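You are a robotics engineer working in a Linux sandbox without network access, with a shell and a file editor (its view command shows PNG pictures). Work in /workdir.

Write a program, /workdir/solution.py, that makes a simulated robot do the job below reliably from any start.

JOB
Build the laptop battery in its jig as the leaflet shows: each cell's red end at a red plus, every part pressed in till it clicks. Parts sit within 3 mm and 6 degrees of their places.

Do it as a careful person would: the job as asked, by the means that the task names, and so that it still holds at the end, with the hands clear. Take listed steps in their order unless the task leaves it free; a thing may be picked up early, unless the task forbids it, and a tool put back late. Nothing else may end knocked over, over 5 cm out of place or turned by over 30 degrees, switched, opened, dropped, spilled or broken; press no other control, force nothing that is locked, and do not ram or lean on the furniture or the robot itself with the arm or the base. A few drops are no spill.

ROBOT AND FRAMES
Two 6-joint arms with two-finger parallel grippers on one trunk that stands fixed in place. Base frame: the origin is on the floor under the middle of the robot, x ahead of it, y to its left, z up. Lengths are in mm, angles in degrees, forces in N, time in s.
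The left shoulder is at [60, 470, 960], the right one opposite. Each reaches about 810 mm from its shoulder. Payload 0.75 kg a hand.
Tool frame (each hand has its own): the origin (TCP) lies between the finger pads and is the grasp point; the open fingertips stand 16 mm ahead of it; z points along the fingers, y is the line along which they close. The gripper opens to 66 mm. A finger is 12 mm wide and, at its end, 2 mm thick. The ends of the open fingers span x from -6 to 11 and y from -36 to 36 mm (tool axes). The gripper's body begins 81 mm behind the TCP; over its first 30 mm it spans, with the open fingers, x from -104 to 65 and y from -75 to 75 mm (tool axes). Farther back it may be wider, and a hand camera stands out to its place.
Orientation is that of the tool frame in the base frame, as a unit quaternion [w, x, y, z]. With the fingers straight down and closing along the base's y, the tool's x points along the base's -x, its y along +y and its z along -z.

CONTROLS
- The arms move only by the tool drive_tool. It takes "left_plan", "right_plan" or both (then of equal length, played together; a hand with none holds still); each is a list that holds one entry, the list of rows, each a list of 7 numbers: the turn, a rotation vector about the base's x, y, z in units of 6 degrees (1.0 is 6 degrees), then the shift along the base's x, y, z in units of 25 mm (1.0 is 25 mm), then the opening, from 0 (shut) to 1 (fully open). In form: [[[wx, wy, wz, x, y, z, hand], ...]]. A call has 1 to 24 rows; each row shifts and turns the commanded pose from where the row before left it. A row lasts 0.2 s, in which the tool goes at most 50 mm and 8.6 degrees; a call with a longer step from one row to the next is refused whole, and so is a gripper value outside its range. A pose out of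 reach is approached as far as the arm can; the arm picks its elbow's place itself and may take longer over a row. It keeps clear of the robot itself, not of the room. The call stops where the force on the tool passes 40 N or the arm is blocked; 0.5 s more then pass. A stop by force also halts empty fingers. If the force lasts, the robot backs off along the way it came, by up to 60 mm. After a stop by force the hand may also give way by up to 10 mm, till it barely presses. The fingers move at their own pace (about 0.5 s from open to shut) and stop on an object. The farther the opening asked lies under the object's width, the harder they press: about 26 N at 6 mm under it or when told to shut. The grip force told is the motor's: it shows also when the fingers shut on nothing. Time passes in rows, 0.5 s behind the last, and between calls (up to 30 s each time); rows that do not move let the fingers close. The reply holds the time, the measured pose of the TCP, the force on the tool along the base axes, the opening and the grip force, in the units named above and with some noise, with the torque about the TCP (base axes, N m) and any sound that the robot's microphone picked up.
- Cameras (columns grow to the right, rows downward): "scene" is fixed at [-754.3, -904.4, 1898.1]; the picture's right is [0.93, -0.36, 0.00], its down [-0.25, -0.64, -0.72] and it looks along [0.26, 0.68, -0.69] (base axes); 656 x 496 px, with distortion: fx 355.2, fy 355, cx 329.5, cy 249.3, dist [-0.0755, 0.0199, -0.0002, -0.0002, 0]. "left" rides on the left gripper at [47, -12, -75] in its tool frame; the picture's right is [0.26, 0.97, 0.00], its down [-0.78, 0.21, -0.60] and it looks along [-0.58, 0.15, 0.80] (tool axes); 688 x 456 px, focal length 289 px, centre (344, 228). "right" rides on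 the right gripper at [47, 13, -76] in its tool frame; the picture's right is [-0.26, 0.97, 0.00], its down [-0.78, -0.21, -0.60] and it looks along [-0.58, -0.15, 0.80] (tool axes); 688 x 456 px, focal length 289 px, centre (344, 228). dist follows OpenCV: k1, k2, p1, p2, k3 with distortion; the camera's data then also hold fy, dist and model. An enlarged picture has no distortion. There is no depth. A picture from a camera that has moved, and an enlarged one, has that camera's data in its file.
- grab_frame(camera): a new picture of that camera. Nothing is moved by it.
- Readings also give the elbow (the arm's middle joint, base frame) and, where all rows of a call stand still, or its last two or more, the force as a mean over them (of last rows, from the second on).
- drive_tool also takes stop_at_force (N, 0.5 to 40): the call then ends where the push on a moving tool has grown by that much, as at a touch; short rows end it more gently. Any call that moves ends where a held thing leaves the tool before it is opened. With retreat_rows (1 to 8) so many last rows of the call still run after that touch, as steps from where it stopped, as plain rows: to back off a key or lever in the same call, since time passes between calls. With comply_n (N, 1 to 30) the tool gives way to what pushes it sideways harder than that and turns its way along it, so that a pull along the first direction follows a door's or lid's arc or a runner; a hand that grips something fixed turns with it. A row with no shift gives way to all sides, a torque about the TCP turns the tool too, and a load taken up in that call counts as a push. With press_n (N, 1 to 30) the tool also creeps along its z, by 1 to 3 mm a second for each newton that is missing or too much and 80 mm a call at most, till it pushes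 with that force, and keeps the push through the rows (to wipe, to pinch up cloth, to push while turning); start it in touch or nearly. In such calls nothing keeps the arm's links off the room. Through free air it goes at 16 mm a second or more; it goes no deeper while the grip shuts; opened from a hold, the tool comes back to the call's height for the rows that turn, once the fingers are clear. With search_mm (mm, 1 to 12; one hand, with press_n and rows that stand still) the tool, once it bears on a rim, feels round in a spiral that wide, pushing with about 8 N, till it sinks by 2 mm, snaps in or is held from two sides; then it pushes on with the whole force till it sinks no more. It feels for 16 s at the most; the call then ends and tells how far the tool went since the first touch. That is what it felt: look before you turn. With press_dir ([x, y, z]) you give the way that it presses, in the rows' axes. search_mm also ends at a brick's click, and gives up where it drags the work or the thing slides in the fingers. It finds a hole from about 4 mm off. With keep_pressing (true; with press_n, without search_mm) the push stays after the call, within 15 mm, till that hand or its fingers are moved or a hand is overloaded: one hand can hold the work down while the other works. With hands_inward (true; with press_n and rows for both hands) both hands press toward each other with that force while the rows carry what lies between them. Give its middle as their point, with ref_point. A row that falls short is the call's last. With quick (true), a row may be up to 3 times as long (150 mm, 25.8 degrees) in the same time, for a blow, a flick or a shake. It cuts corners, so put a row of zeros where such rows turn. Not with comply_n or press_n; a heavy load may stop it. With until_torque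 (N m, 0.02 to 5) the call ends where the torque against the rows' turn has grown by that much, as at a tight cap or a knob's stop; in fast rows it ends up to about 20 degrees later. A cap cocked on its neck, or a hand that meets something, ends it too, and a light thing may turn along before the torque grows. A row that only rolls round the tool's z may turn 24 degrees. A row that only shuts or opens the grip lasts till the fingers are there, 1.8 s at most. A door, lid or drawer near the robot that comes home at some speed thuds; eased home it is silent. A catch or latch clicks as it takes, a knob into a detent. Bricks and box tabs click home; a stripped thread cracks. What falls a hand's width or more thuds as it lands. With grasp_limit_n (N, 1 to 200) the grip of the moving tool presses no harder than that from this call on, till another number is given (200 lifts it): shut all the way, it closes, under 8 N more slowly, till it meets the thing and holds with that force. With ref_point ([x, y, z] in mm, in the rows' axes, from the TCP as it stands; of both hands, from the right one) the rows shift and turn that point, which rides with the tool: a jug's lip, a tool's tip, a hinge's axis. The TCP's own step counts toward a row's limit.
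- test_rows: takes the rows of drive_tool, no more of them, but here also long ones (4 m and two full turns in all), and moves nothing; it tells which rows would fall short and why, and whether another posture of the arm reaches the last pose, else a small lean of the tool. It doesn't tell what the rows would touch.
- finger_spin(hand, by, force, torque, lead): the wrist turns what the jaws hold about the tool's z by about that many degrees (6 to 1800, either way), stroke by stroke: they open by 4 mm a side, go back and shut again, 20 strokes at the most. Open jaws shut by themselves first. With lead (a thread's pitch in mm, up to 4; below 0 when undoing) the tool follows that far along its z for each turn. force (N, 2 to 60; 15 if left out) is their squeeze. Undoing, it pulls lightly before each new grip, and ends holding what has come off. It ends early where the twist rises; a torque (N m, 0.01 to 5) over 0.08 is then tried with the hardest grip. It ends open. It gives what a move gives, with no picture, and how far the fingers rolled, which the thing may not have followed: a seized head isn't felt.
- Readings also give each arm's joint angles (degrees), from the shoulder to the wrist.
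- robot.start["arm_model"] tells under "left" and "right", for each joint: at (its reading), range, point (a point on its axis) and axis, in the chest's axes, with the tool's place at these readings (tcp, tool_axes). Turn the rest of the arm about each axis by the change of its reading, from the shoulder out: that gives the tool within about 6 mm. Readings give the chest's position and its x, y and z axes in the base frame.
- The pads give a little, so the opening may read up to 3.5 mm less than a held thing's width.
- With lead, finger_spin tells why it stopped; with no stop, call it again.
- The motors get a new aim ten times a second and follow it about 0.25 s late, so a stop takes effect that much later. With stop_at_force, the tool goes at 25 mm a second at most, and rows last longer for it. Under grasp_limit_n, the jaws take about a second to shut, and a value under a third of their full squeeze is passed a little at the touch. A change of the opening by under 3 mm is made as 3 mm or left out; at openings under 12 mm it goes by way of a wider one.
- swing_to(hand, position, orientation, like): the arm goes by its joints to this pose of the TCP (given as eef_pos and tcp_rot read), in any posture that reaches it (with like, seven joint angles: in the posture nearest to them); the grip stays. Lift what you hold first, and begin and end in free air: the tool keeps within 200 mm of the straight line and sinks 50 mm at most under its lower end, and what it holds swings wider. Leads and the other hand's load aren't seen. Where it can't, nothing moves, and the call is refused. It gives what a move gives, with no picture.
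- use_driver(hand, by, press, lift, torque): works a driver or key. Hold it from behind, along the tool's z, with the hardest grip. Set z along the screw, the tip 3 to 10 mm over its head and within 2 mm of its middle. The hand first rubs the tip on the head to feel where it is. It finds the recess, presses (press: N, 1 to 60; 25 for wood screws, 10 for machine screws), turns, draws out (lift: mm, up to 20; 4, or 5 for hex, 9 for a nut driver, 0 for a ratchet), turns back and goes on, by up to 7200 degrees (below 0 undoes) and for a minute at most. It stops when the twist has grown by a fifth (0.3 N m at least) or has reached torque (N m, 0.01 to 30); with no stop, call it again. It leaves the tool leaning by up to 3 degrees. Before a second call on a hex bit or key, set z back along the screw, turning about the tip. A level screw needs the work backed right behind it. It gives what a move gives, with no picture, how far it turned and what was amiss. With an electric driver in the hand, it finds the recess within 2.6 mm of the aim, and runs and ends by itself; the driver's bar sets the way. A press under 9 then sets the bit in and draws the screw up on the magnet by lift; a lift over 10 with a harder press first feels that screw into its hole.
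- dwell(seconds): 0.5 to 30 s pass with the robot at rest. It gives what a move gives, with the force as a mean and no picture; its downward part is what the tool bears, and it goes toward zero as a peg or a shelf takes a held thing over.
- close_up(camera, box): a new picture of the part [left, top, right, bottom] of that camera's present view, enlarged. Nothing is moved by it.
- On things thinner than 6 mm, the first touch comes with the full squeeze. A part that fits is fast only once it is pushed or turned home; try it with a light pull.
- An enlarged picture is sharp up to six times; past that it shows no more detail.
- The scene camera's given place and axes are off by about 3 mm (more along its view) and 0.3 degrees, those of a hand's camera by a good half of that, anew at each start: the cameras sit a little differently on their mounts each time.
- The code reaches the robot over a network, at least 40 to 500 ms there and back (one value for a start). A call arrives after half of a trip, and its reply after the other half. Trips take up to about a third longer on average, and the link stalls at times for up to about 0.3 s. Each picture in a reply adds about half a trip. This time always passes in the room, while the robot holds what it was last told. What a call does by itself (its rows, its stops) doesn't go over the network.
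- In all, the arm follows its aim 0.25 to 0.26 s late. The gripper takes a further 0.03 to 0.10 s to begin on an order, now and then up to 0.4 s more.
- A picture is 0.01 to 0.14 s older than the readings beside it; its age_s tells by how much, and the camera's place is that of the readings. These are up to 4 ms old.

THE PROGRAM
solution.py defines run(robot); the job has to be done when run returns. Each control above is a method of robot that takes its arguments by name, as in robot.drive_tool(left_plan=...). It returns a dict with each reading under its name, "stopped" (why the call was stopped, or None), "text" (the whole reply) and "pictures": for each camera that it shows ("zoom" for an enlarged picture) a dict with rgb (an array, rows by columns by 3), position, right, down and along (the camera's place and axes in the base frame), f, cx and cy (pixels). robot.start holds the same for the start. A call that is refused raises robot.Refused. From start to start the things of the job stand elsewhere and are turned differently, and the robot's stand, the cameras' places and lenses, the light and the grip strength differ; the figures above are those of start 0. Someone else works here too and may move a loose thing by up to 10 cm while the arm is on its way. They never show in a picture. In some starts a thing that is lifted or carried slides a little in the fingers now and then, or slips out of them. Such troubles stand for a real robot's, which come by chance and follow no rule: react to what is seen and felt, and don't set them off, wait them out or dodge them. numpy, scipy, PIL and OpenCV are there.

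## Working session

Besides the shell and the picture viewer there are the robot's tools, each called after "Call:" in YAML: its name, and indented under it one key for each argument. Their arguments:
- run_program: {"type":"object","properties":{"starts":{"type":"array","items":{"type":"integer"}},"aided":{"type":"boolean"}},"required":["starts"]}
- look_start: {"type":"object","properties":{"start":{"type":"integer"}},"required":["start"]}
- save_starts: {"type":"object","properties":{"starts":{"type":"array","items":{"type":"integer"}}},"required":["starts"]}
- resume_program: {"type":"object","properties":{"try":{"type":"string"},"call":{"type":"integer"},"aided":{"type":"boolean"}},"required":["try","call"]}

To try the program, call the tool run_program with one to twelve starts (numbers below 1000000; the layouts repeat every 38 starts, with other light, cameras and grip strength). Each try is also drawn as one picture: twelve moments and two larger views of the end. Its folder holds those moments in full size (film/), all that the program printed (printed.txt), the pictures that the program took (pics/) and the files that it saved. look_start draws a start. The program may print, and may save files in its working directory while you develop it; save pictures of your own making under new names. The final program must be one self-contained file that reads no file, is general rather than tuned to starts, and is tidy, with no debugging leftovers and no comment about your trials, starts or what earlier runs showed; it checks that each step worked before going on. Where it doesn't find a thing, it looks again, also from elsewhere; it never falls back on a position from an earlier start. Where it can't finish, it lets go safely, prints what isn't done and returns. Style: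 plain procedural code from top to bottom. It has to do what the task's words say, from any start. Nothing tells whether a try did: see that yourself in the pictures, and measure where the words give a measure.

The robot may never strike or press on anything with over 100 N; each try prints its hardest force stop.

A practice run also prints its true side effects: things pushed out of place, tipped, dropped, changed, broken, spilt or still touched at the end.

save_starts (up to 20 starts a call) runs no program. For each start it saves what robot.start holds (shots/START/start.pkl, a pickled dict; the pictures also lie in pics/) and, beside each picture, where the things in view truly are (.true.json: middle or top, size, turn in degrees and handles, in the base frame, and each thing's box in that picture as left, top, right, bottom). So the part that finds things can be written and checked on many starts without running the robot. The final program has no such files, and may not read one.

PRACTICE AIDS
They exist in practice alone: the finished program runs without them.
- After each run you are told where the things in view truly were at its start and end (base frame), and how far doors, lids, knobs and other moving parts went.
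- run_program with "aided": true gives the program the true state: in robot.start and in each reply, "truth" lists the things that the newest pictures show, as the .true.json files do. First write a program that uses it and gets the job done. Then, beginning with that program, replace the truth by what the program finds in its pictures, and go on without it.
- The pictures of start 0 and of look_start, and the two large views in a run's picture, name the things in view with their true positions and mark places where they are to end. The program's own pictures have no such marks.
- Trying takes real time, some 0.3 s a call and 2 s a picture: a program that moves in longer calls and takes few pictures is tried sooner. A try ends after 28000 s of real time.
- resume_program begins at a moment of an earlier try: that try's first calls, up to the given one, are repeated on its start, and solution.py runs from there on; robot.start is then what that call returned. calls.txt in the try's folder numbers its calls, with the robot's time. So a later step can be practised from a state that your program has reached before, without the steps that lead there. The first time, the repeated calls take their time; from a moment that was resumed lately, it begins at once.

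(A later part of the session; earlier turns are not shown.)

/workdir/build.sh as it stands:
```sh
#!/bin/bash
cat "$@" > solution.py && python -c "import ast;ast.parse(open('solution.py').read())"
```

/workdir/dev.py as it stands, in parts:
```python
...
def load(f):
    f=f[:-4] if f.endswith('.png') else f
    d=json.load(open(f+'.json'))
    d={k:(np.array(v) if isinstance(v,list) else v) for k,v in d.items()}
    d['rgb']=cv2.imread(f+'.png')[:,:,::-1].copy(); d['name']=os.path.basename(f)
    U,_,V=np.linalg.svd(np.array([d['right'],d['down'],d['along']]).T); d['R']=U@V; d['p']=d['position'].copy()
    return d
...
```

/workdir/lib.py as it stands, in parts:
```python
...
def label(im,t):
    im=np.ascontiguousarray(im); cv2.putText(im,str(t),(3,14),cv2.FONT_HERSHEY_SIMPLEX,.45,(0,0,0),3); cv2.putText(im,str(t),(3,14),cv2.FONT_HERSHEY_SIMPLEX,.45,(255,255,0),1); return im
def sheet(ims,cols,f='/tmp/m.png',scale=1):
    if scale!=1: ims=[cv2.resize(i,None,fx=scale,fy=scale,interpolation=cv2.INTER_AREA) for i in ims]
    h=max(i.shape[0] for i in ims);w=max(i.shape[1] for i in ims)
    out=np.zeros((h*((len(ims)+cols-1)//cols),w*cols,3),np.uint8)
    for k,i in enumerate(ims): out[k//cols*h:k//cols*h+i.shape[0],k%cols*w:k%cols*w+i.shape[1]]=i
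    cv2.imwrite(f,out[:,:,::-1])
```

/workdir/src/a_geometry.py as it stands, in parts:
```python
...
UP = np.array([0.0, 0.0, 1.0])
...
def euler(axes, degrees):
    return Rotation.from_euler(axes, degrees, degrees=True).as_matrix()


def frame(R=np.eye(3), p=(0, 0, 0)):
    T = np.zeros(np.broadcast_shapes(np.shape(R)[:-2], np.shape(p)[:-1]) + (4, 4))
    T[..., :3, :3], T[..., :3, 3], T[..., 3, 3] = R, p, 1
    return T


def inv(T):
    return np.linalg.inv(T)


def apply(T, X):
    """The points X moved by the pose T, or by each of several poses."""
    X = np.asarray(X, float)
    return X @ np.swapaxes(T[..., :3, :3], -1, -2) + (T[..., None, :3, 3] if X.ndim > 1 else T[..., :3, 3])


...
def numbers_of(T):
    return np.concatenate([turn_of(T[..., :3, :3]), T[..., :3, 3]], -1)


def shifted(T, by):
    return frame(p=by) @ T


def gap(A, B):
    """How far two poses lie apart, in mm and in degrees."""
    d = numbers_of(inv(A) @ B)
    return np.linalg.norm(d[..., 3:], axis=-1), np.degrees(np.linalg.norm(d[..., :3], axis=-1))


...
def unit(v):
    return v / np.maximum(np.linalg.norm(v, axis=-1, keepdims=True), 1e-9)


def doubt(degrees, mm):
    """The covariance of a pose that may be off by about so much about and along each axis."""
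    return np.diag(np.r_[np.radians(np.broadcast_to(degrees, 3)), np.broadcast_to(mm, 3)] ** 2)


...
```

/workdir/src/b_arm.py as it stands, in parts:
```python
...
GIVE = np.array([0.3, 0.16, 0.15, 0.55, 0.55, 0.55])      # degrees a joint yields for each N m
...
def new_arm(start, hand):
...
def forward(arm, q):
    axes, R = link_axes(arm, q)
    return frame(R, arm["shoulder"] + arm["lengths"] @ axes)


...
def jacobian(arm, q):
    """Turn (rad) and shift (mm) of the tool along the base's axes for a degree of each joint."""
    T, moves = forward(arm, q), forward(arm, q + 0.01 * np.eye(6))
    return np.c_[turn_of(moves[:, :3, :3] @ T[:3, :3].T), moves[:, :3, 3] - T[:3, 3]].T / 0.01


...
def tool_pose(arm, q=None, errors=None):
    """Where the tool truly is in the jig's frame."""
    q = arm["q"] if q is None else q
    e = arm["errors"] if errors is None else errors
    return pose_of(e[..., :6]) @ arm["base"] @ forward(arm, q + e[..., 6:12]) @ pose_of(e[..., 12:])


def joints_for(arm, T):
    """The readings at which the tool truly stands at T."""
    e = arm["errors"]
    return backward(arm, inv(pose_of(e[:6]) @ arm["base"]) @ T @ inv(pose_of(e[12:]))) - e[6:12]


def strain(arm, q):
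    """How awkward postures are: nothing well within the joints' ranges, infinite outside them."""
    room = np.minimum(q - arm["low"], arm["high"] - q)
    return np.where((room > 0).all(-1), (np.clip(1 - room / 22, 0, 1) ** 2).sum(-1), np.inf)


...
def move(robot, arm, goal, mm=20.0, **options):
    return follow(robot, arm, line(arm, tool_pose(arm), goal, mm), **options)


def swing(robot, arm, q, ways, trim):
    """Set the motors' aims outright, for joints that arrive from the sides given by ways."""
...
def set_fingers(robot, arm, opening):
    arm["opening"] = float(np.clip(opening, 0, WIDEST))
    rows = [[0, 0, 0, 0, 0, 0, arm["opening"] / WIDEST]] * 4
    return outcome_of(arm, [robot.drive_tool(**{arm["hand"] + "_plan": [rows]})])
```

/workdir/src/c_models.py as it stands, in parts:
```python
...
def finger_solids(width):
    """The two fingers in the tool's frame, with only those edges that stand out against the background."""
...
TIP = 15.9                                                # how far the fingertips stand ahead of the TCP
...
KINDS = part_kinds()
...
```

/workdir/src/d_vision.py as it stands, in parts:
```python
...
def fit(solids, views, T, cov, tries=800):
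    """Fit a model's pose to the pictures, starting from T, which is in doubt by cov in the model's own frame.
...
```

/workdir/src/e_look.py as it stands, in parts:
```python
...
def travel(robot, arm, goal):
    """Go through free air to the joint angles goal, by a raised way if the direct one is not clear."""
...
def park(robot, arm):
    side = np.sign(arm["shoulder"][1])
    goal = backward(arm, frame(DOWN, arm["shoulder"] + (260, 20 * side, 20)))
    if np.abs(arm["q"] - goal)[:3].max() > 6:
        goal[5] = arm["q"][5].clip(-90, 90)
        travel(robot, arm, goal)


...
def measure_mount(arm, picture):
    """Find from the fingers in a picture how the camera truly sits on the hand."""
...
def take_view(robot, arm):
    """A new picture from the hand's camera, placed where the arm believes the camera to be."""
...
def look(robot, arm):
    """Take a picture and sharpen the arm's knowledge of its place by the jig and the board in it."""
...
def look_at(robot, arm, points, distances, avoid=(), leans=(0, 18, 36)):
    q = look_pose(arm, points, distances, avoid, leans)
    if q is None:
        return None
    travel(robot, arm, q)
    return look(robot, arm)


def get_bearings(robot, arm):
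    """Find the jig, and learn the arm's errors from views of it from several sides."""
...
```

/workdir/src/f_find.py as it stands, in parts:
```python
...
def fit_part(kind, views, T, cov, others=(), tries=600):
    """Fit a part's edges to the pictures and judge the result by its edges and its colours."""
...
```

```bash
cd /workdir && cat src/f_find.py x4.py lib.py t17.py lay.py; cat x1.py
```

```text
# ---------------------------------------------------------------- finding the parts

def colours(view):
    """Each pixel's kind of colour, with what the hands and the jig account for marked as covered."""
    if "colours" not in view["kept"]:
        r, g, b = np.moveaxis(view["tone"] ** 2 - 4, 2, 0)
        r, b = r / g, b / g
        grey = (np.abs(r - 1.03) < 0.12) & (b > 0.78) & (b < 1.08)
        kinds = np.select([(r < 0.68) & (b < 0.92) & (b - r > 0.09), (r > 1.5) & (b > 0.68), (r > 1.05) & (b < 0.74),
                           (r + b > 2.12) & (b > 1.12) & (b > r), grey & (g > 135), grey, r < 0.91], range(7), OTHER)
        h, w = kinds.shape
        X = on_level(view, np.stack(np.meshgrid(np.arange(1.5, w, 4), np.arange(1.5, h, 4)), -1), 0).reshape(-1, 3)
        near = np.abs(X[:, :2]).max(1) < 330

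        def shade(solids, where):
            mask = np.zeros(len(X), np.uint8)
            mask[where] = hidden(X[where], view["T"][:3, 3], solids, 1.0)
            return cv2.resize(mask.reshape(-(-h // 4), -1), (w, h)) > 0

        kinds[(kinds == DARK) & shade(OUTLINE, near) | (kinds == LIGHT) & shade(FIXTURES[1:], near)] = COVERED
        kinds[shade(view["covers"], slice(None))] = COVERED
        view["kept"]["colours"] = np.pad(kinds.astype(np.uint8), 1, constant_values=COVERED)
    return view["kept"]["colours"]


def paint_match(kind, views, T):
    """For poses T of a part: how well the pictures show its colours (-1 to 1), and what share of them is in view."""
    paint = KINDS[kind]["paint"]
    wanted = paint[:, 6].astype(int)
    marks = np.eye(9) * 2 - 1
    marks[:, COVERED] = marks[:LIGHT, LIGHT] = marks[:, OTHER] = marks[LIGHT, DARK] = marks[GROUND, :GROUND] = 0
    marks[GROUND, KINDS[kind]["key"]] = -1
    X, normals = apply(T, paint[:, :3]), paint[:, 3:6] @ np.swapaxes(T[..., :3, :3], -1, -2)
    total, count, facing_any, shown_any = 0, 3, False, False
    for view in views:
        picture = colours(view)
        uv = np.round(project(view, X) + 1).clip(0, np.array(picture.shape[::-1]) - 1).astype(int)
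        seen = picture[uv[..., 1], uv[..., 0]]
        slant = (normals * unit(view["T"][:3, 3] - X)).sum(-1)
        weight = np.where(wanted == GROUND, 0.6 * (np.abs(slant) < 0.55), np.clip(2 * slant - 0.4, 0, 1))
        total = total + (weight * marks[wanted, seen]).sum(-1)
        count = count + (weight * np.where(seen == COVERED, 0.15, 1)).sum(-1)
        facing_any, shown_any = facing_any | (weight > 0.5), shown_any | (weight > 0.3) & (seen != COVERED)
    return total / count, (shown_any & facing_any).sum(-1) / np.maximum(facing_any.sum(-1), 1)


def ground_level(X):
    return np.where((np.abs(X[..., 0] - 45) < 150) & (np.abs(X[..., 1]) < 320), 0.0, -8.0)


def rough_pose(kind, views, spot, roll):
    """The pose near a spot, lying rolled this way, at which a part's colours match the pictures best."""
    rng = np.random.default_rng(0)
    half = KINDS[kind]["half"]
    height = np.abs(euler("Y", roll)[2]) @ half
    spread = np.array([0.6 * half[1] + 4, 0.6 * half[1] + 4, 120])
    best = np.array([(*spot[:2], 0)])
    for share in (1, 0.25, 0.12, 0.05):
        tries = 1500 if share == 1 else 500
        d = best[rng.integers(len(best), size=tries)] + rng.normal(size=(tries, 3)) * spread * share * (1, 1, share ** 0.3)
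        d[:len(best)] = best
        z = np.maximum(ground_level(d), spot[2]) + height
        T = frame(euler("Z", d[:, 2:]) @ euler("Y", roll), np.c_[d[:, :2], z])
        score = paint_match(kind, views, T)[0]
        order = np.argsort(-score)
        best = d[order[:12]]
    return score[order[0]], T[order[0]]


def fit_part(kind, views, T, cov, others=(), tries=600):
    """Fit a part's edges to the pictures and judge the result by its edges and its colours."""
    around = FIXTURES + SHELL + placed(others)
    near = [s for s in around if np.abs(s["corners"].mean(0) - T[:3, 3]).max() < np.ptp(s["corners"], axis=0).max() + 140]
    found = fit(KINDS[kind]["solids"], [{**v, "covers": v["covers"] + near} for v in views], T, cov, tries)
    found["paint"], found["shown"] = paint_match(kind, views, found["T"])
    found["good"] = found["paint"] > 0.4 and found["share"] > 0.55 and found["seen"] > 20
    return found


def identify(kind, views, spot, others):
    """The best fit of a part of this kind near a spot, however it lies there."""
    guesses = [rough_pose(kind, views, spot, roll) for roll in KINDS[kind]["rolls"]]
    top = max(score for score, _ in guesses)
    fits = []
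    for score, T in guesses:
        if score > max(0.25, top - 0.25):
            found = fit_part(kind, views, T, doubt((4, 9, 4), 2.5), others)
            fits.append(fit_part(kind, views, found["T"], doubt((4, 9, 4), 2.5), others))
    return max(fits, key=lambda f: f["share"] + f["paint"] / 2, default=None)


def print_evidence(kind, views, T):
    """Above zero if the part's print is where the pose T puts it, below zero if it is at the opposite place."""
    if "print" not in KINDS[kind]:
        return np.inf
    middle, long, short, normal = (np.array(a, float) for a in KINDS[kind]["print"])
    u, v = (np.linspace(-1, 1, int(4 * np.linalg.norm(a)))[:, None] * a for a in (long, short))
    patch = middle + u[None] + v[:, None]
    evidence = 0.0
    for sign, pose in ((1, T), (-1, T @ frame(KINDS[kind]["flip"]))):
        X = apply(pose, patch)
        for view in views:
            sight = view["T"][:3, 3] - X.mean((0, 1))
            if (unit(sight) @ pose[:3, :3] @ normal > 0.27 and np.linalg.norm(sight) < 260
                    and visible(view, X[::3, ::6].reshape(-1, 3), FIXTURES + TABLE).all()):
                tone = cv2.remap(view["tone"][..., 0], project(view, X).astype(np.float32), None, cv2.INTER_LINEAR)
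                grain = (tone - cv2.blur(tone, (7, 1))).std() / tone.mean()
                trace("grain", kind, sign, grain)
                evidence += sign * np.clip(grain / 0.015 - 1, -0.7, 2)
    return evidence


def spots_of(kind, view):
    """Places on the table where a picture shows a patch of a part's main colour, with the patch's area."""
    half = np.sort(KINDS[kind]["half"])
    mask = cv2.morphologyEx((colours(view) == KINDS[kind]["key"]).astype(np.uint8), cv2.MORPH_OPEN, np.ones((2, 2)))
    _, _, stats, centres = cv2.connectedComponentsWithStats(mask)
    X = on_level(view, centres[1:] - 1, 6)
    sight = X - view["T"][:3, 3]
    far = np.linalg.norm(sight, axis=1)
    area = stats[1:, 4] * (sight @ view["T"][:3, 2] / view["f"]) ** 2 / (4 * half[1] * half[2])
    ok = (area > 0.05) & (area < 3.5) & (far < 520) & (-sight[:, 2] > 0.45 * far) & in_zone(X)
    return [(a, x) for a, x in zip(area[ok], X[ok])]


def in_zone(X):
    return (X[..., 0] > -230) & (X[..., 0] < 310) & (np.abs(X[..., 1]) < 540)


def spot_parts(parts, views, tried):
    """Add the parts that are still missing from the list and that the last of these views shows."""
    for kind, count in COUNTS.items():
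        half = KINDS[kind]["half"]
        for _, spot in sorted(spots_of(kind, views[-1]), key=lambda s: -s[0])[:8]:
            if sum(part["kind"] == kind for part in parts) >= count:
                break
            if parts and clearance(spot[None], placed(parts))[0] < 5:
                continue
            others = [view for view in views[:-1] if visible(view, spot[None] + UP * 4)[0]
                      and np.linalg.norm(view["T"][:3, 3] - spot) < 450]
            found = identify(kind, others[-2:] + views[-1:], spot * (1, 1, 0) - 8 * UP, parts)
            trace("spot", kind, spot, found)
            if found and found["good"] and found["shown"] > 0.8:
                core = apply(found["T"], np.outer(np.linspace(-0.9, 0.9, 15), (0, half[1], 0)))
                if clearance(core, FIXTURES + OUTLINE[:0] + placed(parts)).min() > 0.4 * half.min():
                    parts.append({"kind": kind, "T": found["T"], "seated": False, "sure": False})
import pickle,time
KINDS={}
LOG=[]
def trace(tag,arm,view,found):
    if tag=='picture': print('   given mount',np.round(apply(inv(forward(arm,arm['q'])),view['position']),2),end=' ')
    if found: print(file=open('trace.txt','a'),*(tag,arm['hand'],np.round(arm['q']),'share %.2f seen %d surprise %.1f'%(found['share'],found['seen'],found['surprise']),np.round(numbers_of(found['T'])*np.r_[[57.3]*3,1,1,1],2)))
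def keep(tag,arm,v):
    if v: LOG.append((tag,arm['hand'],{k:v[k] for k in('rgb','f','c','T','covers','q')}))
def run(robot):
    np.set_printoptions(suppress=True,precision=2,linewidth=200)
    s=robot.start; A={h:new_arm(s,h) for h in('left','right')}; parts=[]
    A['left']['other'],A['right']['other']=A['right'],A['left']
    truth={}
    def note(r):
        for t in r.get('truth',[]):
            if isinstance(t,dict): truth[(t['name'],tuple(t['centre']))]=t
    note(s); g=robot.grab_frame
    for h in A: A[h]['parts']=parts; print(measure_mount(A[h],s['pictures'][h]),numbers_of(A[h]['mount']))
    for h in A: park(robot,A[h])
    note(g(camera='scene'))
    O=np.array([t['centre'] for t in truth.values() if t['name']=='battery shell'][0])-[9,0,10]
    for h,sg in(('right',-1),('left',1)):
        arm=A[h]; t0=time.process_time()
        for v in get_bearings(robot,arm): keep('cal',arm,v)
        print('errors',arm['errors'][:6],arm['errors'][6:12],np.sqrt(np.diag(arm['doubt']))[6:12],'cpu',time.process_time()-t0)
        for x,y in((-70,120),(-70,300),(60,330),(60,150),(190,170),(190,0)):
            keep('survey',arm,look_at(robot,arm,[(x+a,sg*y+b,5) for a in(-60,0,60) for b in(-90,0,90)],(300,340)))
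        for t in truth.values():
            P=np.array(t['centre'])-O
            if P[1]*sg>0 and t['name'] in('controller board','battery connector','battery lid','contact plate','battery cell'):
                L=t['size'][0]/2; d=euler('Z',t['yaw'])[:,0]*L; vs=[]
                for i in range(1 if t['name'] in('battery cell','contact plate') else 3):
                    v=look_at(robot,arm,[P-d,P,P+d],(135+L*.6,170+L*.6),vs); keep((t['name'],P,t),arm,v); vs+=[v] if v else []
        park(robot,arm)
        print('errors',arm['errors'][:6],arm['errors'][6:12],np.sqrt(np.diag(arm['doubt']))[6:12],'cpu',time.process_time()-t0)
    pickle.dump((O,list(truth.values()),LOG),open('log.pkl','wb'))
"""development helpers: loads the sources and adds drawing"""
import glob,pickle,sys,time,json,os
for _f in sorted(glob.glob('/workdir/src/*.py')): exec(compile(open(_f).read(),_f,'exec'))
np.set_printoptions(suppress=True,precision=2,linewidth=200)
def trace(*a): pass
def full(v): return {**v,**view_of({'rgb':v['rgb'],'f':v['f'],'cx':v['c'][0],'cy':v['c'][1]},v['T'],v['covers'])}
def overlay(v,S,step=3,scale=1,col=(255,255,0),im=None):
    if im is None: im=cv2.resize(v['rgb'],None,fx=scale,fy=scale,interpolation=cv2.INTER_CUBIC)
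    if S:
        X=edge_points(S,v,step)[0]
        for u in (project(v,X)+.5)*scale-.5: im[int(round(u[1])),int(round(u[0]))]=col
    return im
def crop(v,P,r,scale=3,size=None):
    u=np.round(project(v,np.asarray(P,float))).astype(int); rx,ry=(r,r) if np.isscalar(r) else r
    im=cv2.copyMakeBorder(v['rgb'],400,400,400,400,cv2.BORDER_CONSTANT); u=u.clip(-100,(788,556))
    return im[400+u[1]-ry:400+u[1]+ry,400+u[0]-rx:400+u[0]+rx]
def zoomed(v,P,r,scale,*layers):
    u=np.round(project(v,np.asarray(P,float))).astype(int).clip(0,(688,456)); rx,ry=(r,r) if np.isscalar(r) else r
    im=overlay(v,[],scale=scale)
    for S,col in zip(layers,((255,255,0),(255,0,255),(0,255,255))): overlay(v,S,2,scale,col,im)
    im=cv2.copyMakeBorder(im,*[400*scale]*4,cv2.BORDER_CONSTANT); u=(u+400)*scale
    return im[u[1]-ry*scale:u[1]+ry*scale,u[0]-rx*scale:u[0]+rx*scale].copy()
def label(im,t):
    im=np.ascontiguousarray(im); cv2.putText(im,str(t),(3,14),cv2.FONT_HERSHEY_SIMPLEX,.45,(0,0,0),3); cv2.putText(im,str(t),(3,14),cv2.FONT_HERSHEY_SIMPLEX,.45,(255,255,0),1); return im
def sheet(ims,cols,f='/tmp/m.png',scale=1):
    if scale!=1: ims=[cv2.resize(i,None,fx=scale,fy=scale,interpolation=cv2.INTER_AREA) for i in ims]
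    h=max(i.shape[0] for i in ims);w=max(i.shape[1] for i in ims)
    out=np.zeros((h*((len(ims)+cols-1)//cols),w*cols,3),np.uint8)
    for k,i in enumerate(ims): out[k//cols*h:k//cols*h+i.shape[0],k%cols*w:k%cols*w+i.shape[1]]=i
    cv2.imwrite(f,out[:,:,::-1])
from pm import *
import lib
NAME={'cell':'battery cell','plate':'contact plate','controller':'controller board','connector':'battery connector','lid':'battery lid'}
verbose=len(sys.argv)>1
def tr(tag,*a):
    if tag=='spot' and verbose: k,s,f=a; print('     ',k,s,f and {n:round(float(f[n]),2) for n in('paint','share','seen','shown')},f and f['T'][:3,3])
lib.trace=tr
for run in (sys.argv[1:] or RUNS):
    O,truth,LOG=pickle.load(open(f'runs/{run}/log.pkl','rb')); parts=[]; V=[]; t0=time.time()
    for t,h,v in LOG:
        if t in('cal','survey'): V.append(full(v)); spot_parts(parts,V,None)
    print(run,len(parts),'cpu %.1f'%(time.time()-t0))
    for p in parts:
        c=[t for t in truth if t['name']==NAME[p['kind']]]; d=[p['T'][:3,3]-(np.array(t['centre'])-O) for t in c]; i=np.argmin(np.linalg.norm(d,axis=1))
        print('  %-10s'%p['kind'],d[i],'yaw %.0f'%((np.degrees(np.arctan2(-p['T'][0,1],p['T'][1,1]))-90-c[i]['yaw']+180)%360-180),p['T'][2,:3],c[i].get('tilt'))
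import json,numpy as np
def layout(s):
    T={}
    for c in ('scene','left','right'):
        for t in json.load(open(f'shots/{s}/pics/000_{c}.true.json'))['things']:
            T[(t['name'],tuple(t['centre']))]=t
    return list(T.values())
if __name__=='__main__':
  for s in range(20):
    L=layout(s); sh=[t for t in L if t['name']=='battery shell']
    if not sh: print(s,'no shell'); continue
    O=np.array(sh[0]['centre'])-[9,0,10]
    out=f'{s} J={O[:2].astype(int).tolist()} '
    for n,k in (('controller board','K'),('battery connector','N'),('battery lid','L'),('contact plate','P'),('battery cell','C')):
        out+=' '+k+':'+' '.join('(%d,%d,%d;%d%s)'%(*(np.array(t['centre'])-O),t.get('yaw',0),'/%d'%t['tilt'] if 'tilt' in t and (t['tilt']!=90 or k in 'LP') else '') for t in L if t['name']==n)
    print(out)
import time,pickle
def swing(robot,arm,q,ways=None,trim=0):
    arm['play']=STICK*ways if ways is not None else np.clip(arm['play']+STICK*(q-arm['q'])/.05,-STICK,STICK)
    aim=q-sag(arm,q)+arm['play']+trim
    T=forward(arm,aim); o=np.roll(Rotation.from_matrix(T[:3,:3]).as_quat(),1)
    r=robot.swing_to(hand=arm['hand'],position=T[:3,3].tolist(),orientation=o.tolist(),like=np.insert(aim*arm['signs'],2,0).tolist())
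    take_readings(arm,r); return r
def run(robot):
    s=robot.start; A={h:new_arm(s,h) for h in('left','right')}
    A['left']['other'],A['right']['other']=A['right'],A['left']
    rng=np.random.default_rng(1); log=[]
    np.set_printoptions(suppress=True,precision=2,linewidth=200,floatmode='fixed')
    for h,sg in (('right',-1),('left',1)):
        arm=A[h]; n=0
        while n<7:
            R=euler('ZXZ',[0,sg*-rng.uniform(0,35),90*rng.choice([-1,0,1])])@euler('Y',180)
            T=frame(R,[rng.uniform(350,520),sg*rng.uniform(0,200),830])
            q=joints_for(arm,T)
            if not strain(arm,q)<.5 or abs(q[5])>150: continue
            n+=1
            t0=swing(robot,arm,joints_for(arm,shifted(T,[0,0,40])))['time_s']
            def show(tag,T):
                P=tool_pose(arm); e=np.r_[np.degrees(turn_of(P[:3,:3]@T[:3,:3].T)),P[:3,3]-T[:3,3]]
                log.append((h,tag,e,arm['q'].copy(),joints_for(arm,T),arm['play'].copy(),arm['force'].copy()))
            show('far',shifted(T,[0,0,40]))
            d=q-joints_for(arm,shifted(T,[0,0,10])); ways=np.where(d<0,-1,1); via=q-ways*np.maximum(np.abs(d),[.3,.3,.5,.6,.5,.8]); trim=0
            for i in range(4):
                swing(robot,arm,via,-ways,trim if i else 0); 
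                swing(robot,arm,q,ways,trim); show('try%d'%i,T)
                if i<3: trim=trim+(q-arm['q'])*(1 if i==0 else .6)
            for dz in (-4,-8):
                T2=shifted(T,[0,0,dz]); r=swing(robot,arm,joints_for(arm,T2),ways,trim); show(str(dz),T2)
            print(h,q,trim*ways,r['time_s']-t0)
            swing(robot,arm,joints_for(arm,shifted(T,[0,0,60])))
        swing(robot,arm,joints_for(arm,frame(euler('Y',180),[300,sg*420,950])))
    pickle.dump(log,open('log.pkl','wb'))
```

View /workdir/start0/pics/000_scene.png

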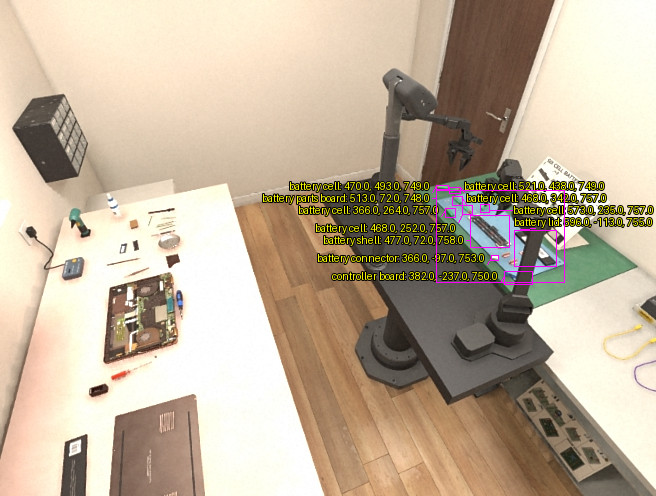

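```bash
cd /workdir && python lay.py && ls runs/017_start6 runs/017_start6/* | head -40 && python - <<'E'
import json
t=json.load(open('shots/7/pics/000_scene.true.json'))
for x in t['things']: print({k:v for k,v in x.items() if k!='box'})
print([k for k in t])
E
```

```text
0 J=[468, 72]  K:(-86,-309,2;-52) N:(-102,-169,5;149) L:(128,-185,7;-95/0) P:(-40,-175,9;-90/0) (-40,-225,9;-90/0) C:(2,421,1;149/24) (0,270,9;90/0) (53,366,1;3/0) (-102,192,9;84/0) (0,180,9;-90/0) (105,163,9;22/0)
1 J=[418, 122]  K:(-26,-355,-1;84/91) N:(87,-305,5;-76) L:(185,-34,7;106/0) P:(-40,-175,9;-90/0) (-40,-225,9;-90/0) C:(-94,353,1;-11/0) (0,270,9;90/0) (17,358,1;103/0) (-95,167,9;146/0) (0,180,9;-90/0) (64,175,9;-54/0)
2 J=[368, -78]  K:(-75,-351,-6;8) N:(-26,-318,5;166) L:(203,-84,6;-72/7) P:(-40,-175,9;-90/0) (-40,-225,9;-90/0) C:(-39,362,1;118/0) (0,270,9;90/0) (68,363,1;-61/0) (-50,180,9;90/0) (0,180,9;-90/0) (131,180,9;-139/0)
3 J=[418, -128]  K:(102,-286,2;-161) N:(89,-213,5;42) L:(166,-49,7;-65/0) P:(-40,-175,9;-90/0) (-40,-225,9;-90/0) C:(-99,335,6;113/11) (0,270,9;90/0) (15,368,1;-113/0) (-50,180,9;90/0) (0,180,9;-90/0) (90,167,9;-27/0)
4 J=[418, -128]  K:(106,-200,2;97) N:(-54,-352,-3;-164) L:(166,-31,7;92/0) P:(-40,-175,9;-90/0) (-40,-225,9;-90/0) C:(-92,296,9;-157/0) (0,270,9;90/0) (50,270,9;-90/0) (-99,118,9;-31/0) (0,180,9;-90/0) (75,151,9;96/0)
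5 J=[418, -128]  K:(118,-235,2;-52) N:(-67,-7,5;-14) L:(182,-25,7;-135/0) P:(-40,-175,9;-90/0) (-40,-225,9;-90/0) C:(-97,283,9;175/0) (0,270,9;90/0) (79,306,9;-15/0) (-81,171,9;-64/0) (0,180,9;-90/0) (50,180,9;-90/0)
6 J=[418, -128]  K:(144,-223,2;141) N:(-123,-19,0;-102/180) L:(207,46,5;-93/10) P:(-40,-175,9;-90/0) (-40,-225,9;-90/0) C:(-50,270,9;-90/0) (0,270,9;90/0) (61,362,1;-166/0) (-133,189,1;89/77) (0,180,9;-90/0) (91,175,9;-81/0)
7 J=[368, 22]  K:(-68,-93,2;83) N:(-79,-367,-3;-67) L:(124,14,7;-100/0) P:(-40,-175,9;-90/0) (-40,-225,9;-90/0) C:(-83,305,9;-90/0) (0,270,9;90/0) (50,270,9;-90/0) (-99,144,9;-58/179) (0,180,9;-90/0) (50,180,9;-90/0)
8 J=[418, 22]  K:(-108,-135,1;-84/121) N:(-70,39,5;117) L:(163,-107,7;89/0) P:(-40,-175,9;-90/0) (-40,-225,9;-90/0) C:(-52,363,1;-124/0) (6,314,10;71/5) (123,277,9;-100/3) (-97,174,9;56/0) (0,180,9;-90/0) (78,168,9;147/72)
9 J=[418, -28]  K:(-107,-136,2;-65/104) N:(-116,-289,2;137/79) L:(183,-144,7;56/0) P:(-40,-175,9;-90/0) (-40,-225,9;-90/0) C:(-98,265,9;-80/0) (0,270,9;90/0) (74,338,6;61/10) (-79,184,9;78/0) (0,180,9;-90/0) (78,164,9;-73/0)
10 J=[418, -128]  K: N:(-91,64,5;-171) L:(202,-56,6;126/5) P:(-40,-225,9;-90/0) C:(-50,270,9;-90/0) (0,270,9;90/0) (50,270,9;-90/0) (-91,182,9;-40/0) (0,180,9;-90/0) (111,107,9;-65/0)
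11 J=[418, 22]  K:(133,-206,2;-124) N:(-102,-217,5;36) L:(119,85,7;98/0) P:(-40,-175,9;-90/0) (-40,-225,9;-90/0) C:(-54,367,1;152/0) (0,270,9;90/0) (77,354,1;9/0) (-50,180,9;90/0) (0,180,9;-90/0) (50,180,9;-90/0)
12 J=[418, -28]  K:(-97,-308,2;85) N:(-52,-116,5;83) L:(169,-187,7;39/0) P:(-40,-175,9;-90/0) (-40,-225,9;-90/0) C:(-118,408,1;-170/149) (0,270,9;90/0) (58,336,6;140/13) (-50,180,9;90/0) (0,180,9;-90/0) (50,180,9;-90/0)
13 J=[418, -28]  K:(-82,-143,2;89) N:(135,-197,5;120) L:(173,172,7;133/0) P:(-40,-175,9;-90/0) (-40,-225,9;-90/0) C:(-44,328,8;76/13) (0,270,9;90/0) (34,358,1;-35/0) (-73,176,9;165/0) (0,180,9;-90/0) (50,180,9;-90/0)
14 J=[368, 22]  K:(0,-336,-2;-13/101) N:(-66,-15,5;13) L:(129,-165,7;-91/0) P:(-40,-175,9;-90/0) (-40,-225,9;-90/0) C:(-34,367,1;149/0) (0,270,9;90/0) (50,270,9;-90/0) (-50,180,9;90/0) (0,180,9;-90/0) (62,173,9;14/0)
15 J=[418, -28]  K:(122,-286,2;4) N:(-110,-257,4;-63/113) L:(111,-103,7;91/0) P:(-40,-175,9;-90/0) (-40,-225,9;-90/0) C:(-83,317,9;71/0) (-42,360,1;57/22) (69,339,6;50/11) (-50,180,9;90/0) (0,180,9;-90/0) (93,182,9;-108/0)
16 J=[368, 72]  K:(-79,-15,2;74) N:(95,-274,5;-26) L:(199,121,6;110/7) P:(-40,-175,9;-90/0) (-40,-225,9;-90/0) C:(-101,369,1;101/0) (0,270,9;90/0) (12,363,1;-85/0) (-50,180,9;90/0) (0,180,9;-90/0) (80,166,9;141/0)
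17 J=[418, 22]  K:(139,-224,2;-81) N:(-86,-97,5;170) L:(158,125,7;96/0) P:(-40,-175,9;-90/0) (-40,-225,9;-90/0) C:(-100,262,9;10/0) (0,270,9;90/0) (59,322,9;110/15) (-90,144,9;-122/0) (0,180,9;-90/0) (50,180,9;-90/0)
18 J=[468, 22]  K:(121,-282,2;-31) N:(-88,-289,5;-98) L:(172,161,7;66/0) P:(-40,-175,9;-90/0) (-40,-225,9;-90/0) C:(-72,261,9;-145/0) (0,270,9;90/0) (54,365,1;106/0) (-97,166,9;50/0) (0,180,9;-90/0) (50,180,9;-90/0)
19 J=[418, -28]  K:(115,-196,2;-100) N:(-123,-134,-3;-116) L:(172,133,7;-122/0) P:(-40,-175,9;-90/0) (-40,-225,9;-90/0) C:(-78,349,5;110/93) (0,270,9;90/0) (32,363,1;100/0) (-97,221,9;-91/0) (0,180,9;-90/0) (50,180,9;-90/0)
runs/017_start6/calls.txt
runs/017_start6/film.png
runs/017_start6/log.pkl
runs/017_start6/printed.txt
runs/017_start6/solution.py
runs/017_start6/trace.txt

runs/017_start6:
calls.txt
film
film.png
log.pkl
pics
printed.txt
solution.py
trace.txt

runs/017_start6/film:
00_0s.png
01_15s.png
02_30s.png
03_46s.png
04_63s.png
05_80s.png
06_101s.png
07_115s.png
08_143s.png
09_162s.png
10_200s.png
11_219s.png

runs/017_start6/pics:
000_left.json
000_left.png
000_right.json
000_right.png
000_scene.json
000_scene.png
007_scene.json
007_scene.png
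{'name': 'controller board', 'centre': [300.0, -71.0, 750.0], 'size': [120.0, 5.0, 18.0], 'yaw': 83.0, 'tilt': 90, 'foot_top_z': [748.0, 753.0]}
{'name': 'battery connector', 'centre': [289.0, -345.0, 745.0], 'size': [31.0, 11.0, 17.0], 'yaw': -67.0, 'tilt': 90, 'foot_top_z': [740.0, 751.0]}
{'name': 'contact plate', 'centre': [328.0, -153.0, 757.0], 'size': [4.0, 44.0, 18.0], 'yaw': -90.0, 'tilt': 0, 'foot_top_z': [748.0, 766.0]}
{'name': 'contact plate', 'centre': [328.0, -203.0, 757.0], 'size': [4.0, 44.0, 18.0], 'yaw': -90.0, 'tilt': 0, 'foot_top_z': [748.0, 766.0]}
{'name': 'battery cell', 'centre': [285.0, 327.0, 757.0], 'size': [65.0, 18.0, 18.0], 'yaw': -90.0, 'tilt': 0, 'foot_top_z': [748.0, 766.0]}
{'name': 'battery cell', 'centre': [368.0, 292.0, 757.0], 'size': [65.0, 18.0, 18.0], 'yaw': 90.0, 'tilt': 0, 'foot_top_z': [748.0, 766.0]}
{'name': 'battery cell', 'centre': [418.0, 292.0, 757.0], 'size': [65.0, 18.0, 18.0], 'yaw': -90.0, 'tilt': 0, 'foot_top_z': [748.0, 766.0]}
{'name': 'battery cell', 'centre': [269.0, 166.0, 757.0], 'size': [65.0, 18.0, 18.0], 'yaw': -58.0, 'tilt': 179, 'foot_top_z': [748.0, 767.0]}
{'name': 'battery cell', 'centre': [368.0, 202.0, 757.0], 'size': [65.0, 18.0, 18.0], 'yaw': -90.0, 'tilt': 0, 'foot_top_z': [748.0, 766.0]}
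{'name': 'battery cell', 'centre': [418.0, 202.0, 757.0], 'size': [65.0, 18.0, 18.0], 'yaw': -90.0, 'tilt': 0, 'foot_top_z': [748.0, 766.0]}
{'name': 'battery lid', 'centre': [492.0, 36.0, 755.0], 'size': [234.0, 56.0, 13.0], 'yaw': -100.0, 'tilt': 0, 'foot_top_z': [748.0, 761.0]}
{'name': 'battery shell', 'centre': [377.0, 22.0, 758.0], 'size': [234.0, 74.0, 20.0], 'yaw': -90.0, 'tilt': 0, 'foot_top_z': [748.0, 768.0]}
{'name': 'battery parts board', 'centre': [413.0, 22.0, 748.0], 'size': [640.0, 300.0, 16.0], 'yaw': -90.0, 'tilt': 0, 'foot_top_z': [740.0, 756.0]}
['time_s', 'things']
```

```bash
cd /workdir && cat pm.py && python - <<'E'
from lib import *
O,truth,LOG=pickle.load(open('runs/017_start6/log.pkl','rb'))
V=[v for t,h,v in LOG if t in('cal','survey')]
print(len(V))
sheet([label(V[i]['rgb'].copy(),i) for i in (1,4,5,8,9,19)],2,scale=1)
E
```

```text
from ba3 import *
def cell(P):
    p=type('o',(),P); c=circle(p.r,24); return [prism(c,1,-p.L,p.yb),prism(c,1,p.yb,p.L2)]
def plate(P):
    p=type('o',(),P)
    return [box((-p.L,p.L),(-p.t,p.t),(-9,p.zs)),prism([(-p.t,p.zs),(p.t,p.zs),(p.t,p.zc),(p.tt,p.H),(-p.tt,p.H),(-p.t,p.zc)],0,-p.L2,p.L2)]
def ctrl(P):
    p=type('o',(),P)
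    return [box((p.xf,p.xb),(-p.L,p.L),(-p.H,p.H))]+[box((p.xc,p.xf),(y-p.cw,y+p.cw),(p.z0,p.z1)) for y in(p.y0,p.y1,p.y2)]
def conn(P):
    p=type('o',(),P)
    return [box((-p.W,p.W),(-p.L,p.L),(-p.H,p.H))]+[decal(rectangle((-p.sw,p.sw),(i*p.sp-p.sl,i*p.sp+p.sl)),2,p.H) for i in range(-3,4)]
def lid(P):
    p=type('o',(),P)
    return [box((-p.W,p.W),(-p.L,p.L),(-p.H,p.H)),decal(rectangle((p.x0,p.x1),(p.y0,p.y1)),2,p.H)]
M={'battery cell':(cell,dict(r=9,L=32.5,L2=32.5,yb=-23)),'contact plate':(plate,dict(L=22,L2=19.5,t=2,tt=1,zs=0,zc=7,H=9)),
 'controller board':(ctrl,dict(xf=-1.5,xb=2.5,xc=-2.5,L=60,H=9,cw=6,z0=-7,z1=7,y0=-32,y1=0,y2=32)),'battery connector':(conn,dict(W=5.5,L=15.5,H=8.5,sw=4.5,sp=3.8,sl=.7)),'battery lid':(lid,dict(W=28,L=117,H=6.5,x0=-22,x1=22,y0=-68,y1=68))}
def starts(name,P,t):
    y=t['yaw']; Z=lambda a:euler('Z',a)
    if name=='battery cell': Rs=[Z(y+90)]
    elif name=='contact plate': Rs=[np.eye(3)]
    elif name=='battery lid': Rs=[Z(y+90)]
    elif name=='controller board': Rs=[Z(y+a)@euler('Y',90+b) for a in(90,-90) for b in(0,-25,25)]
    else: Rs=[Z(y+a)@euler('Y',b) for a in(90,-90) for b in(90,0,180)]
    return [frame(R,P) for R in Rs]
RUNS=['016_start8','017_start6','017_start9','017_start14']
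if __name__=='__main__':
    I=[]
    for run in RUNS:
        O,truth,LOG=pickle.load(open(f'runs/{run}/log.pkl','rb')); G={}
        for t,h,v in LOG:
            if type(t)==tuple: G.setdefault((t[0],tuple(t[1])),(t,[]))[1].append(full(v))
        for (name,P),(t,V) in G.items():
            for v in V: v['covers']=v['covers']+FIXTURES+SHELL
            S=M[name][0](M[name][1]); F=[fit(S,V,T,doubt(7,1.2),1500) for T in starts(name,P,t[2])]; f=max(F,key=lambda f:f['share'])
            print(run,name,np.round([f['share'] for f in F],2),f['seen'],f['T'][:3,3]-P); I.append((name,f['T'],[{k:x for k,x in v.items() if k not in('tone','kept')} for v in V]))
    pickle.dump(I,open('inst.pkl','wb'))
20
```

View /tmp/m.png

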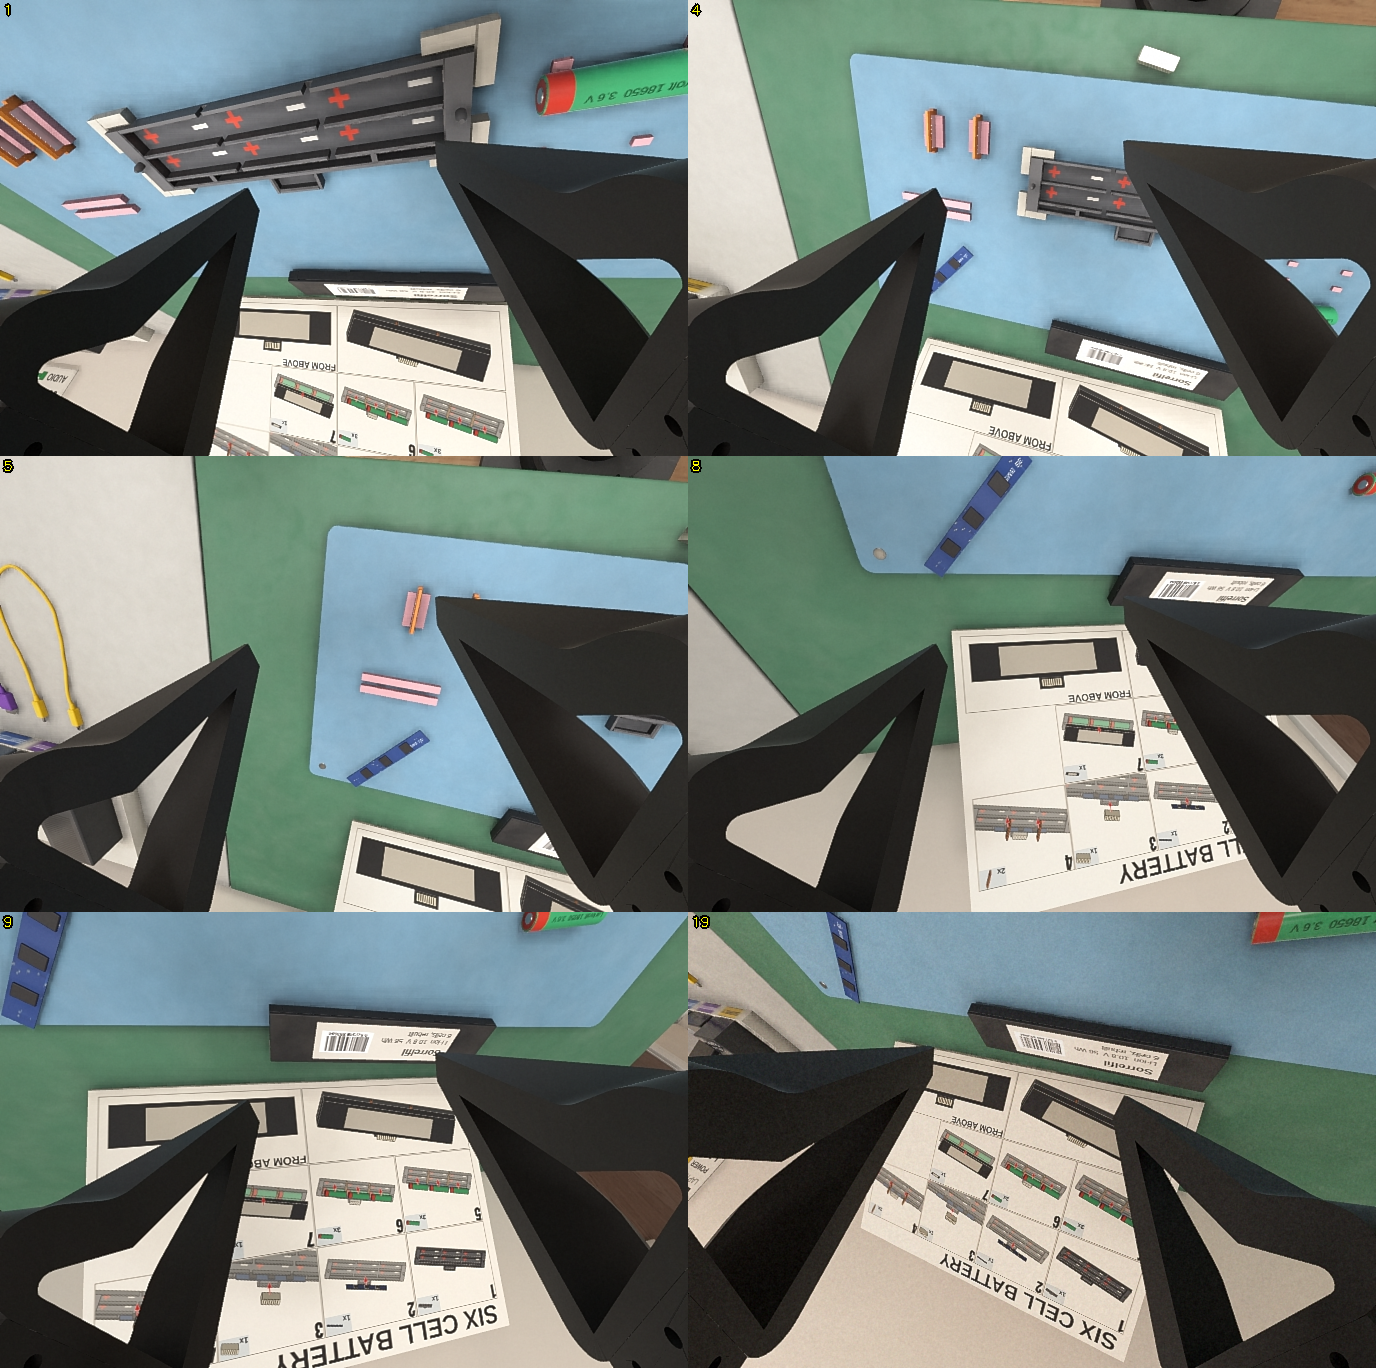

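```bash
cd /workdir && cat > xc.py <<'E'


import pickle,time
LOG=[]
def say(*a): print(*a,file=open('trace.txt','a'))
def deg(T): return numbers_of(T)*np.r_[[57.3]*3,1,1,1]
def trace(tag,*a):
    if tag in('look','jig') and a[2]:
        arm,view,found=a; say('  ',tag,arm['hand'],np.round(arm['q']),'share %.2f seen %d surprise %.1f'%(found['share'],found['seen'],found['surprise']),deg(found['T']))
def keep(tag,arm,v,**more):
    if v: LOG.append((tag,arm['hand'],{**{k:v[k] for k in('rgb','f','c','T','covers','q')},**more})); pickle.dump(LOG,open('log.pkl','wb'))
    return v
TRUTH={}; NAME={'cell':'battery cell','plate':'contact plate','controller':'controller board','connector':'battery connector','lid':'battery lid'}
class Spy:
    def __init__(s,r): s.r=r; s.start=r.start; s.Refused=r.Refused; s.n=0; s.last=None
    def __getattr__(s,k):
        def f(**kw):
            r=getattr(s.r,k)(**kw); s.n+=1; s.last=r
            if r.get('truth'): s.truth=r['truth']
            return r
        return f
def begin(robot,hands=('right','left')):
    np.set_printoptions(suppress=True,precision=2,linewidth=200)
    robot=Spy(robot); s=robot.start; A={h:new_arm(s,h) for h in('left','right')}; parts=[]
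    A['left']['other'],A['right']['other']=A['right'],A['left']
    for h in A: A[h]['parts']=parts; measure_mount(A[h],s['pictures'][h])
    for h in A: park(robot,A[h])
    robot.grab_frame(camera='scene'); truth=robot.truth
    robot.O=np.array([t['centre'] for t in truth if t['name']=='battery shell'][0])-[9,0,10]
    for h in hands: get_bearings(robot,A[h]); park(robot,A[h])
    return robot,A,parts,truth
def true(robot,kind,P):
    c=[t for t in robot.truth if t['name']==NAME[kind]]
    if not c: return None
    t=min(c,key=lambda t:np.linalg.norm(np.array(t['centre'])-robot.O-P)); return np.array(t['centre'])-robot.O,t['yaw'],t.get('tilt')
def grasp_pose(closing, approach, tip):
    closing,approach=unit(np.array(closing,float)),unit(np.array(approach,float))
    R = np.c_[np.cross(closing, approach), closing, approach]
    return frame(R, tip - R @ (3.5, 0, TIP))
def settle(robot,arm,goal,way=-UP,rounds=3):
    q=joints_for(arm,goal); d=q-joints_for(arm,shifted(goal,-10*way)); ways=np.where(d<0,-1,1)
    via=q-ways*np.maximum(np.abs(d),[.3,.3,.5,.6,.5,.8]); trim=np.zeros(6)
    for i in range(rounds):
        swing(robot,arm,via,-ways,trim); swing(robot,arm,q,ways,trim)
        say('   settle',deg(inv(goal)@tool_pose(arm)))
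        if gap(tool_pose(arm),goal)[0]<.4 or i==rounds-1: break
        trim=trim+(q-arm['q'])*(1 if i==0 else .6)
    return ways,trim
def tip(arm): return apply(tool_pose(arm),(3.5,0,TIP))
def state(tag,robot,arm,o=None):
    say(robot.n,tag,'tip',tip(arm),'F',arm['force'],'w',arm['width'],'grip',arm['grip'],o and (o['stopped'],o['click']),[l for l in (o['text'] if o else '').split('\n') if 'sound' in l or 'hear' in l or 'click' in l])
def in_hand(robot,arm):
    v=look(robot,arm); T=tool_pose(arm); part=arm['holds']
    vv={**v,'T':arm['mount'],'covers':finger_solids(arm['width'])}
    R=arm['grasp'][:3,:3]; B=np.kron(np.eye(2),R.T)
    f=fit(KINDS[part['kind']]['solids'],[vv],arm['grasp'],B@doubt((2,4,2),(1.5,.5,1.5))@B.T)
    say('  in hand share %.2f seen %d'%(f['share'],f['seen']),deg(f['T']@inv(arm['grasp']))[:3],f['T'][:3,3]-arm['grasp'][:3,3],'sd',np.sqrt(np.diag(B.T@f['cov']@B))*np.r_[[57.3]*3,1,1,1])
    if f['share']>.5: arm['grasp']=f['T']
    part['T']=T@arm['grasp']; say('  part at',part['T'][:3,3],'true',true(robot,part['kind'],part['T'][:3,3]))
    keep('hand',arm,v,kind=part['kind'],P=part['T'])
def pick(robot,arm,part,G,width,margin=5):
    kind=part['kind']; P=part['T'][:3,3]; half=KINDS[kind]['half']; d=part['T'][:3,1]*half[1]
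    V=[look_at(robot,arm,[P-d,P,P+d],(135+half[1]*.6,170+half[1]*.6))]
    set_fingers(robot,arm,width+2*margin)
    T=part['T']@G; way=T[:3,2]
    travel(robot,arm,joints_for(arm,shifted(T,-35*way))); V.append(look(robot,arm))
    f=fit_part(kind,V,part['T'],doubt(4,2)); part['T']=f['T']; say(' refit',f['share'],f['paint'],f['T'][:3,3],true(robot,kind,P))
    for v in V: keep('pre',arm,v,kind=kind,P=part['T'])
    T=part['T']@G; move(robot,arm,shifted(T,-20*way))
    ways,trim=settle(robot,arm,shifted(T,-9*way),way,2)
    state('down',robot,arm,swing(robot,arm,joints_for(arm,T),ways,trim)); say('   wanted',apply(T,(3.5,0,TIP)))
    state('shut',robot,arm,set_fingers(robot,arm,0))
    arm['holds']=part; arm['grasp']=inv(tool_pose(arm))@part['T']; arm['grasp'][1,3]=inv(G)[1,3]
    keep('shut',arm,take_view(robot,arm),kind=kind,P=part['T'])
    state('lift',robot,arm,move(robot,arm,shifted(tool_pose(arm),(0,0,40)),8))
    in_hand(robot,arm)
def push(robot,arm,q,F,ways,trim,at=(3.5,0,TIP)):
    J=jacobian(arm,q); r=forward(arm,q)[:3,:3]@at; F=np.array(F,float)
    tau=np.degrees(J.T@np.r_[np.cross(r,F),F])/1000
    return swing(robot,arm,q,ways,trim+GIVE*tau)
E
cat > x5.py <<'E'
def run(robot):
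    robot,A,parts,truth=begin(robot,('right',)); arm=A['right']
    for y,Y in((-175,-35.5),(-225,35.5)):
        part={'kind':'plate','T':frame(euler('Z',90),(-40,y,9))}; parts.append(part)
        G=grasp_pose((1,0,0),(0,0,-1),(0,0,2.5))
        if strain(arm,joints_for(arm,part['T']@G))>.3: G=grasp_pose((-1,0,0),(0,0,-1),(0,0,2.5))
        say('G',joints_for(arm,part['T']@G))
        pick(robot,arm,part,G,4)
        goal=frame(euler('Z',90),(-3,Y,12))
        tool=lambda z:shifted(goal,(0,0,z))@inv(arm['grasp'])
        travel(robot,arm,joints_for(arm,tool(30))); in_hand(robot,arm)
        move(robot,arm,tool(20)); ways,trim=settle(robot,arm,tool(11)); in_hand(robot,arm); ways,trim=settle(robot,arm,tool(11))
        for z in(7,4,2,0,-2):
            o=swing(robot,arm,joints_for(arm,tool(z)),ways,trim); state('z%d'%z,robot,arm,o); say('     part',deg(inv(goal)@tool_pose(arm)@arm['grasp']))
        in_hand(robot,arm); say(o['text'])
        for F in(4,8,12,16,20,25,30):
            o=push(robot,arm,joints_for(arm,tool(0)),(0,0,-F),ways,trim); state('F%d'%F,robot,arm,o); say('     part',deg(inv(goal)@tool_pose(arm)@arm['grasp']))
            in_hand(robot,arm)
            if o['click']: say(o['text']); break
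        swing(robot,arm,arm['q'],0*ways,0*trim)
        state('open',robot,arm,set_fingers(robot,arm,14)); arm['holds']=None
        move(robot,arm,shifted(tool_pose(arm),(0,0,40)),8)
        v=look(robot,arm); keep('after',arm,v,kind='plate',P=goal); say('true',true(robot,'plate',goal[:3,3]))
        v2=look_at(robot,arm,[goal[:3,3]],(130,160),[v]); keep('after',arm,v2,kind='plate',P=goal)
        f=fit_part('plate',[v,v2],goal,doubt(3,2)); say('seated',f['share'],deg(inv(goal)@f['T']))
    park(robot,arm)
E
./build.sh src/*.py xc.py x5.py
```

```text
(no output)
```

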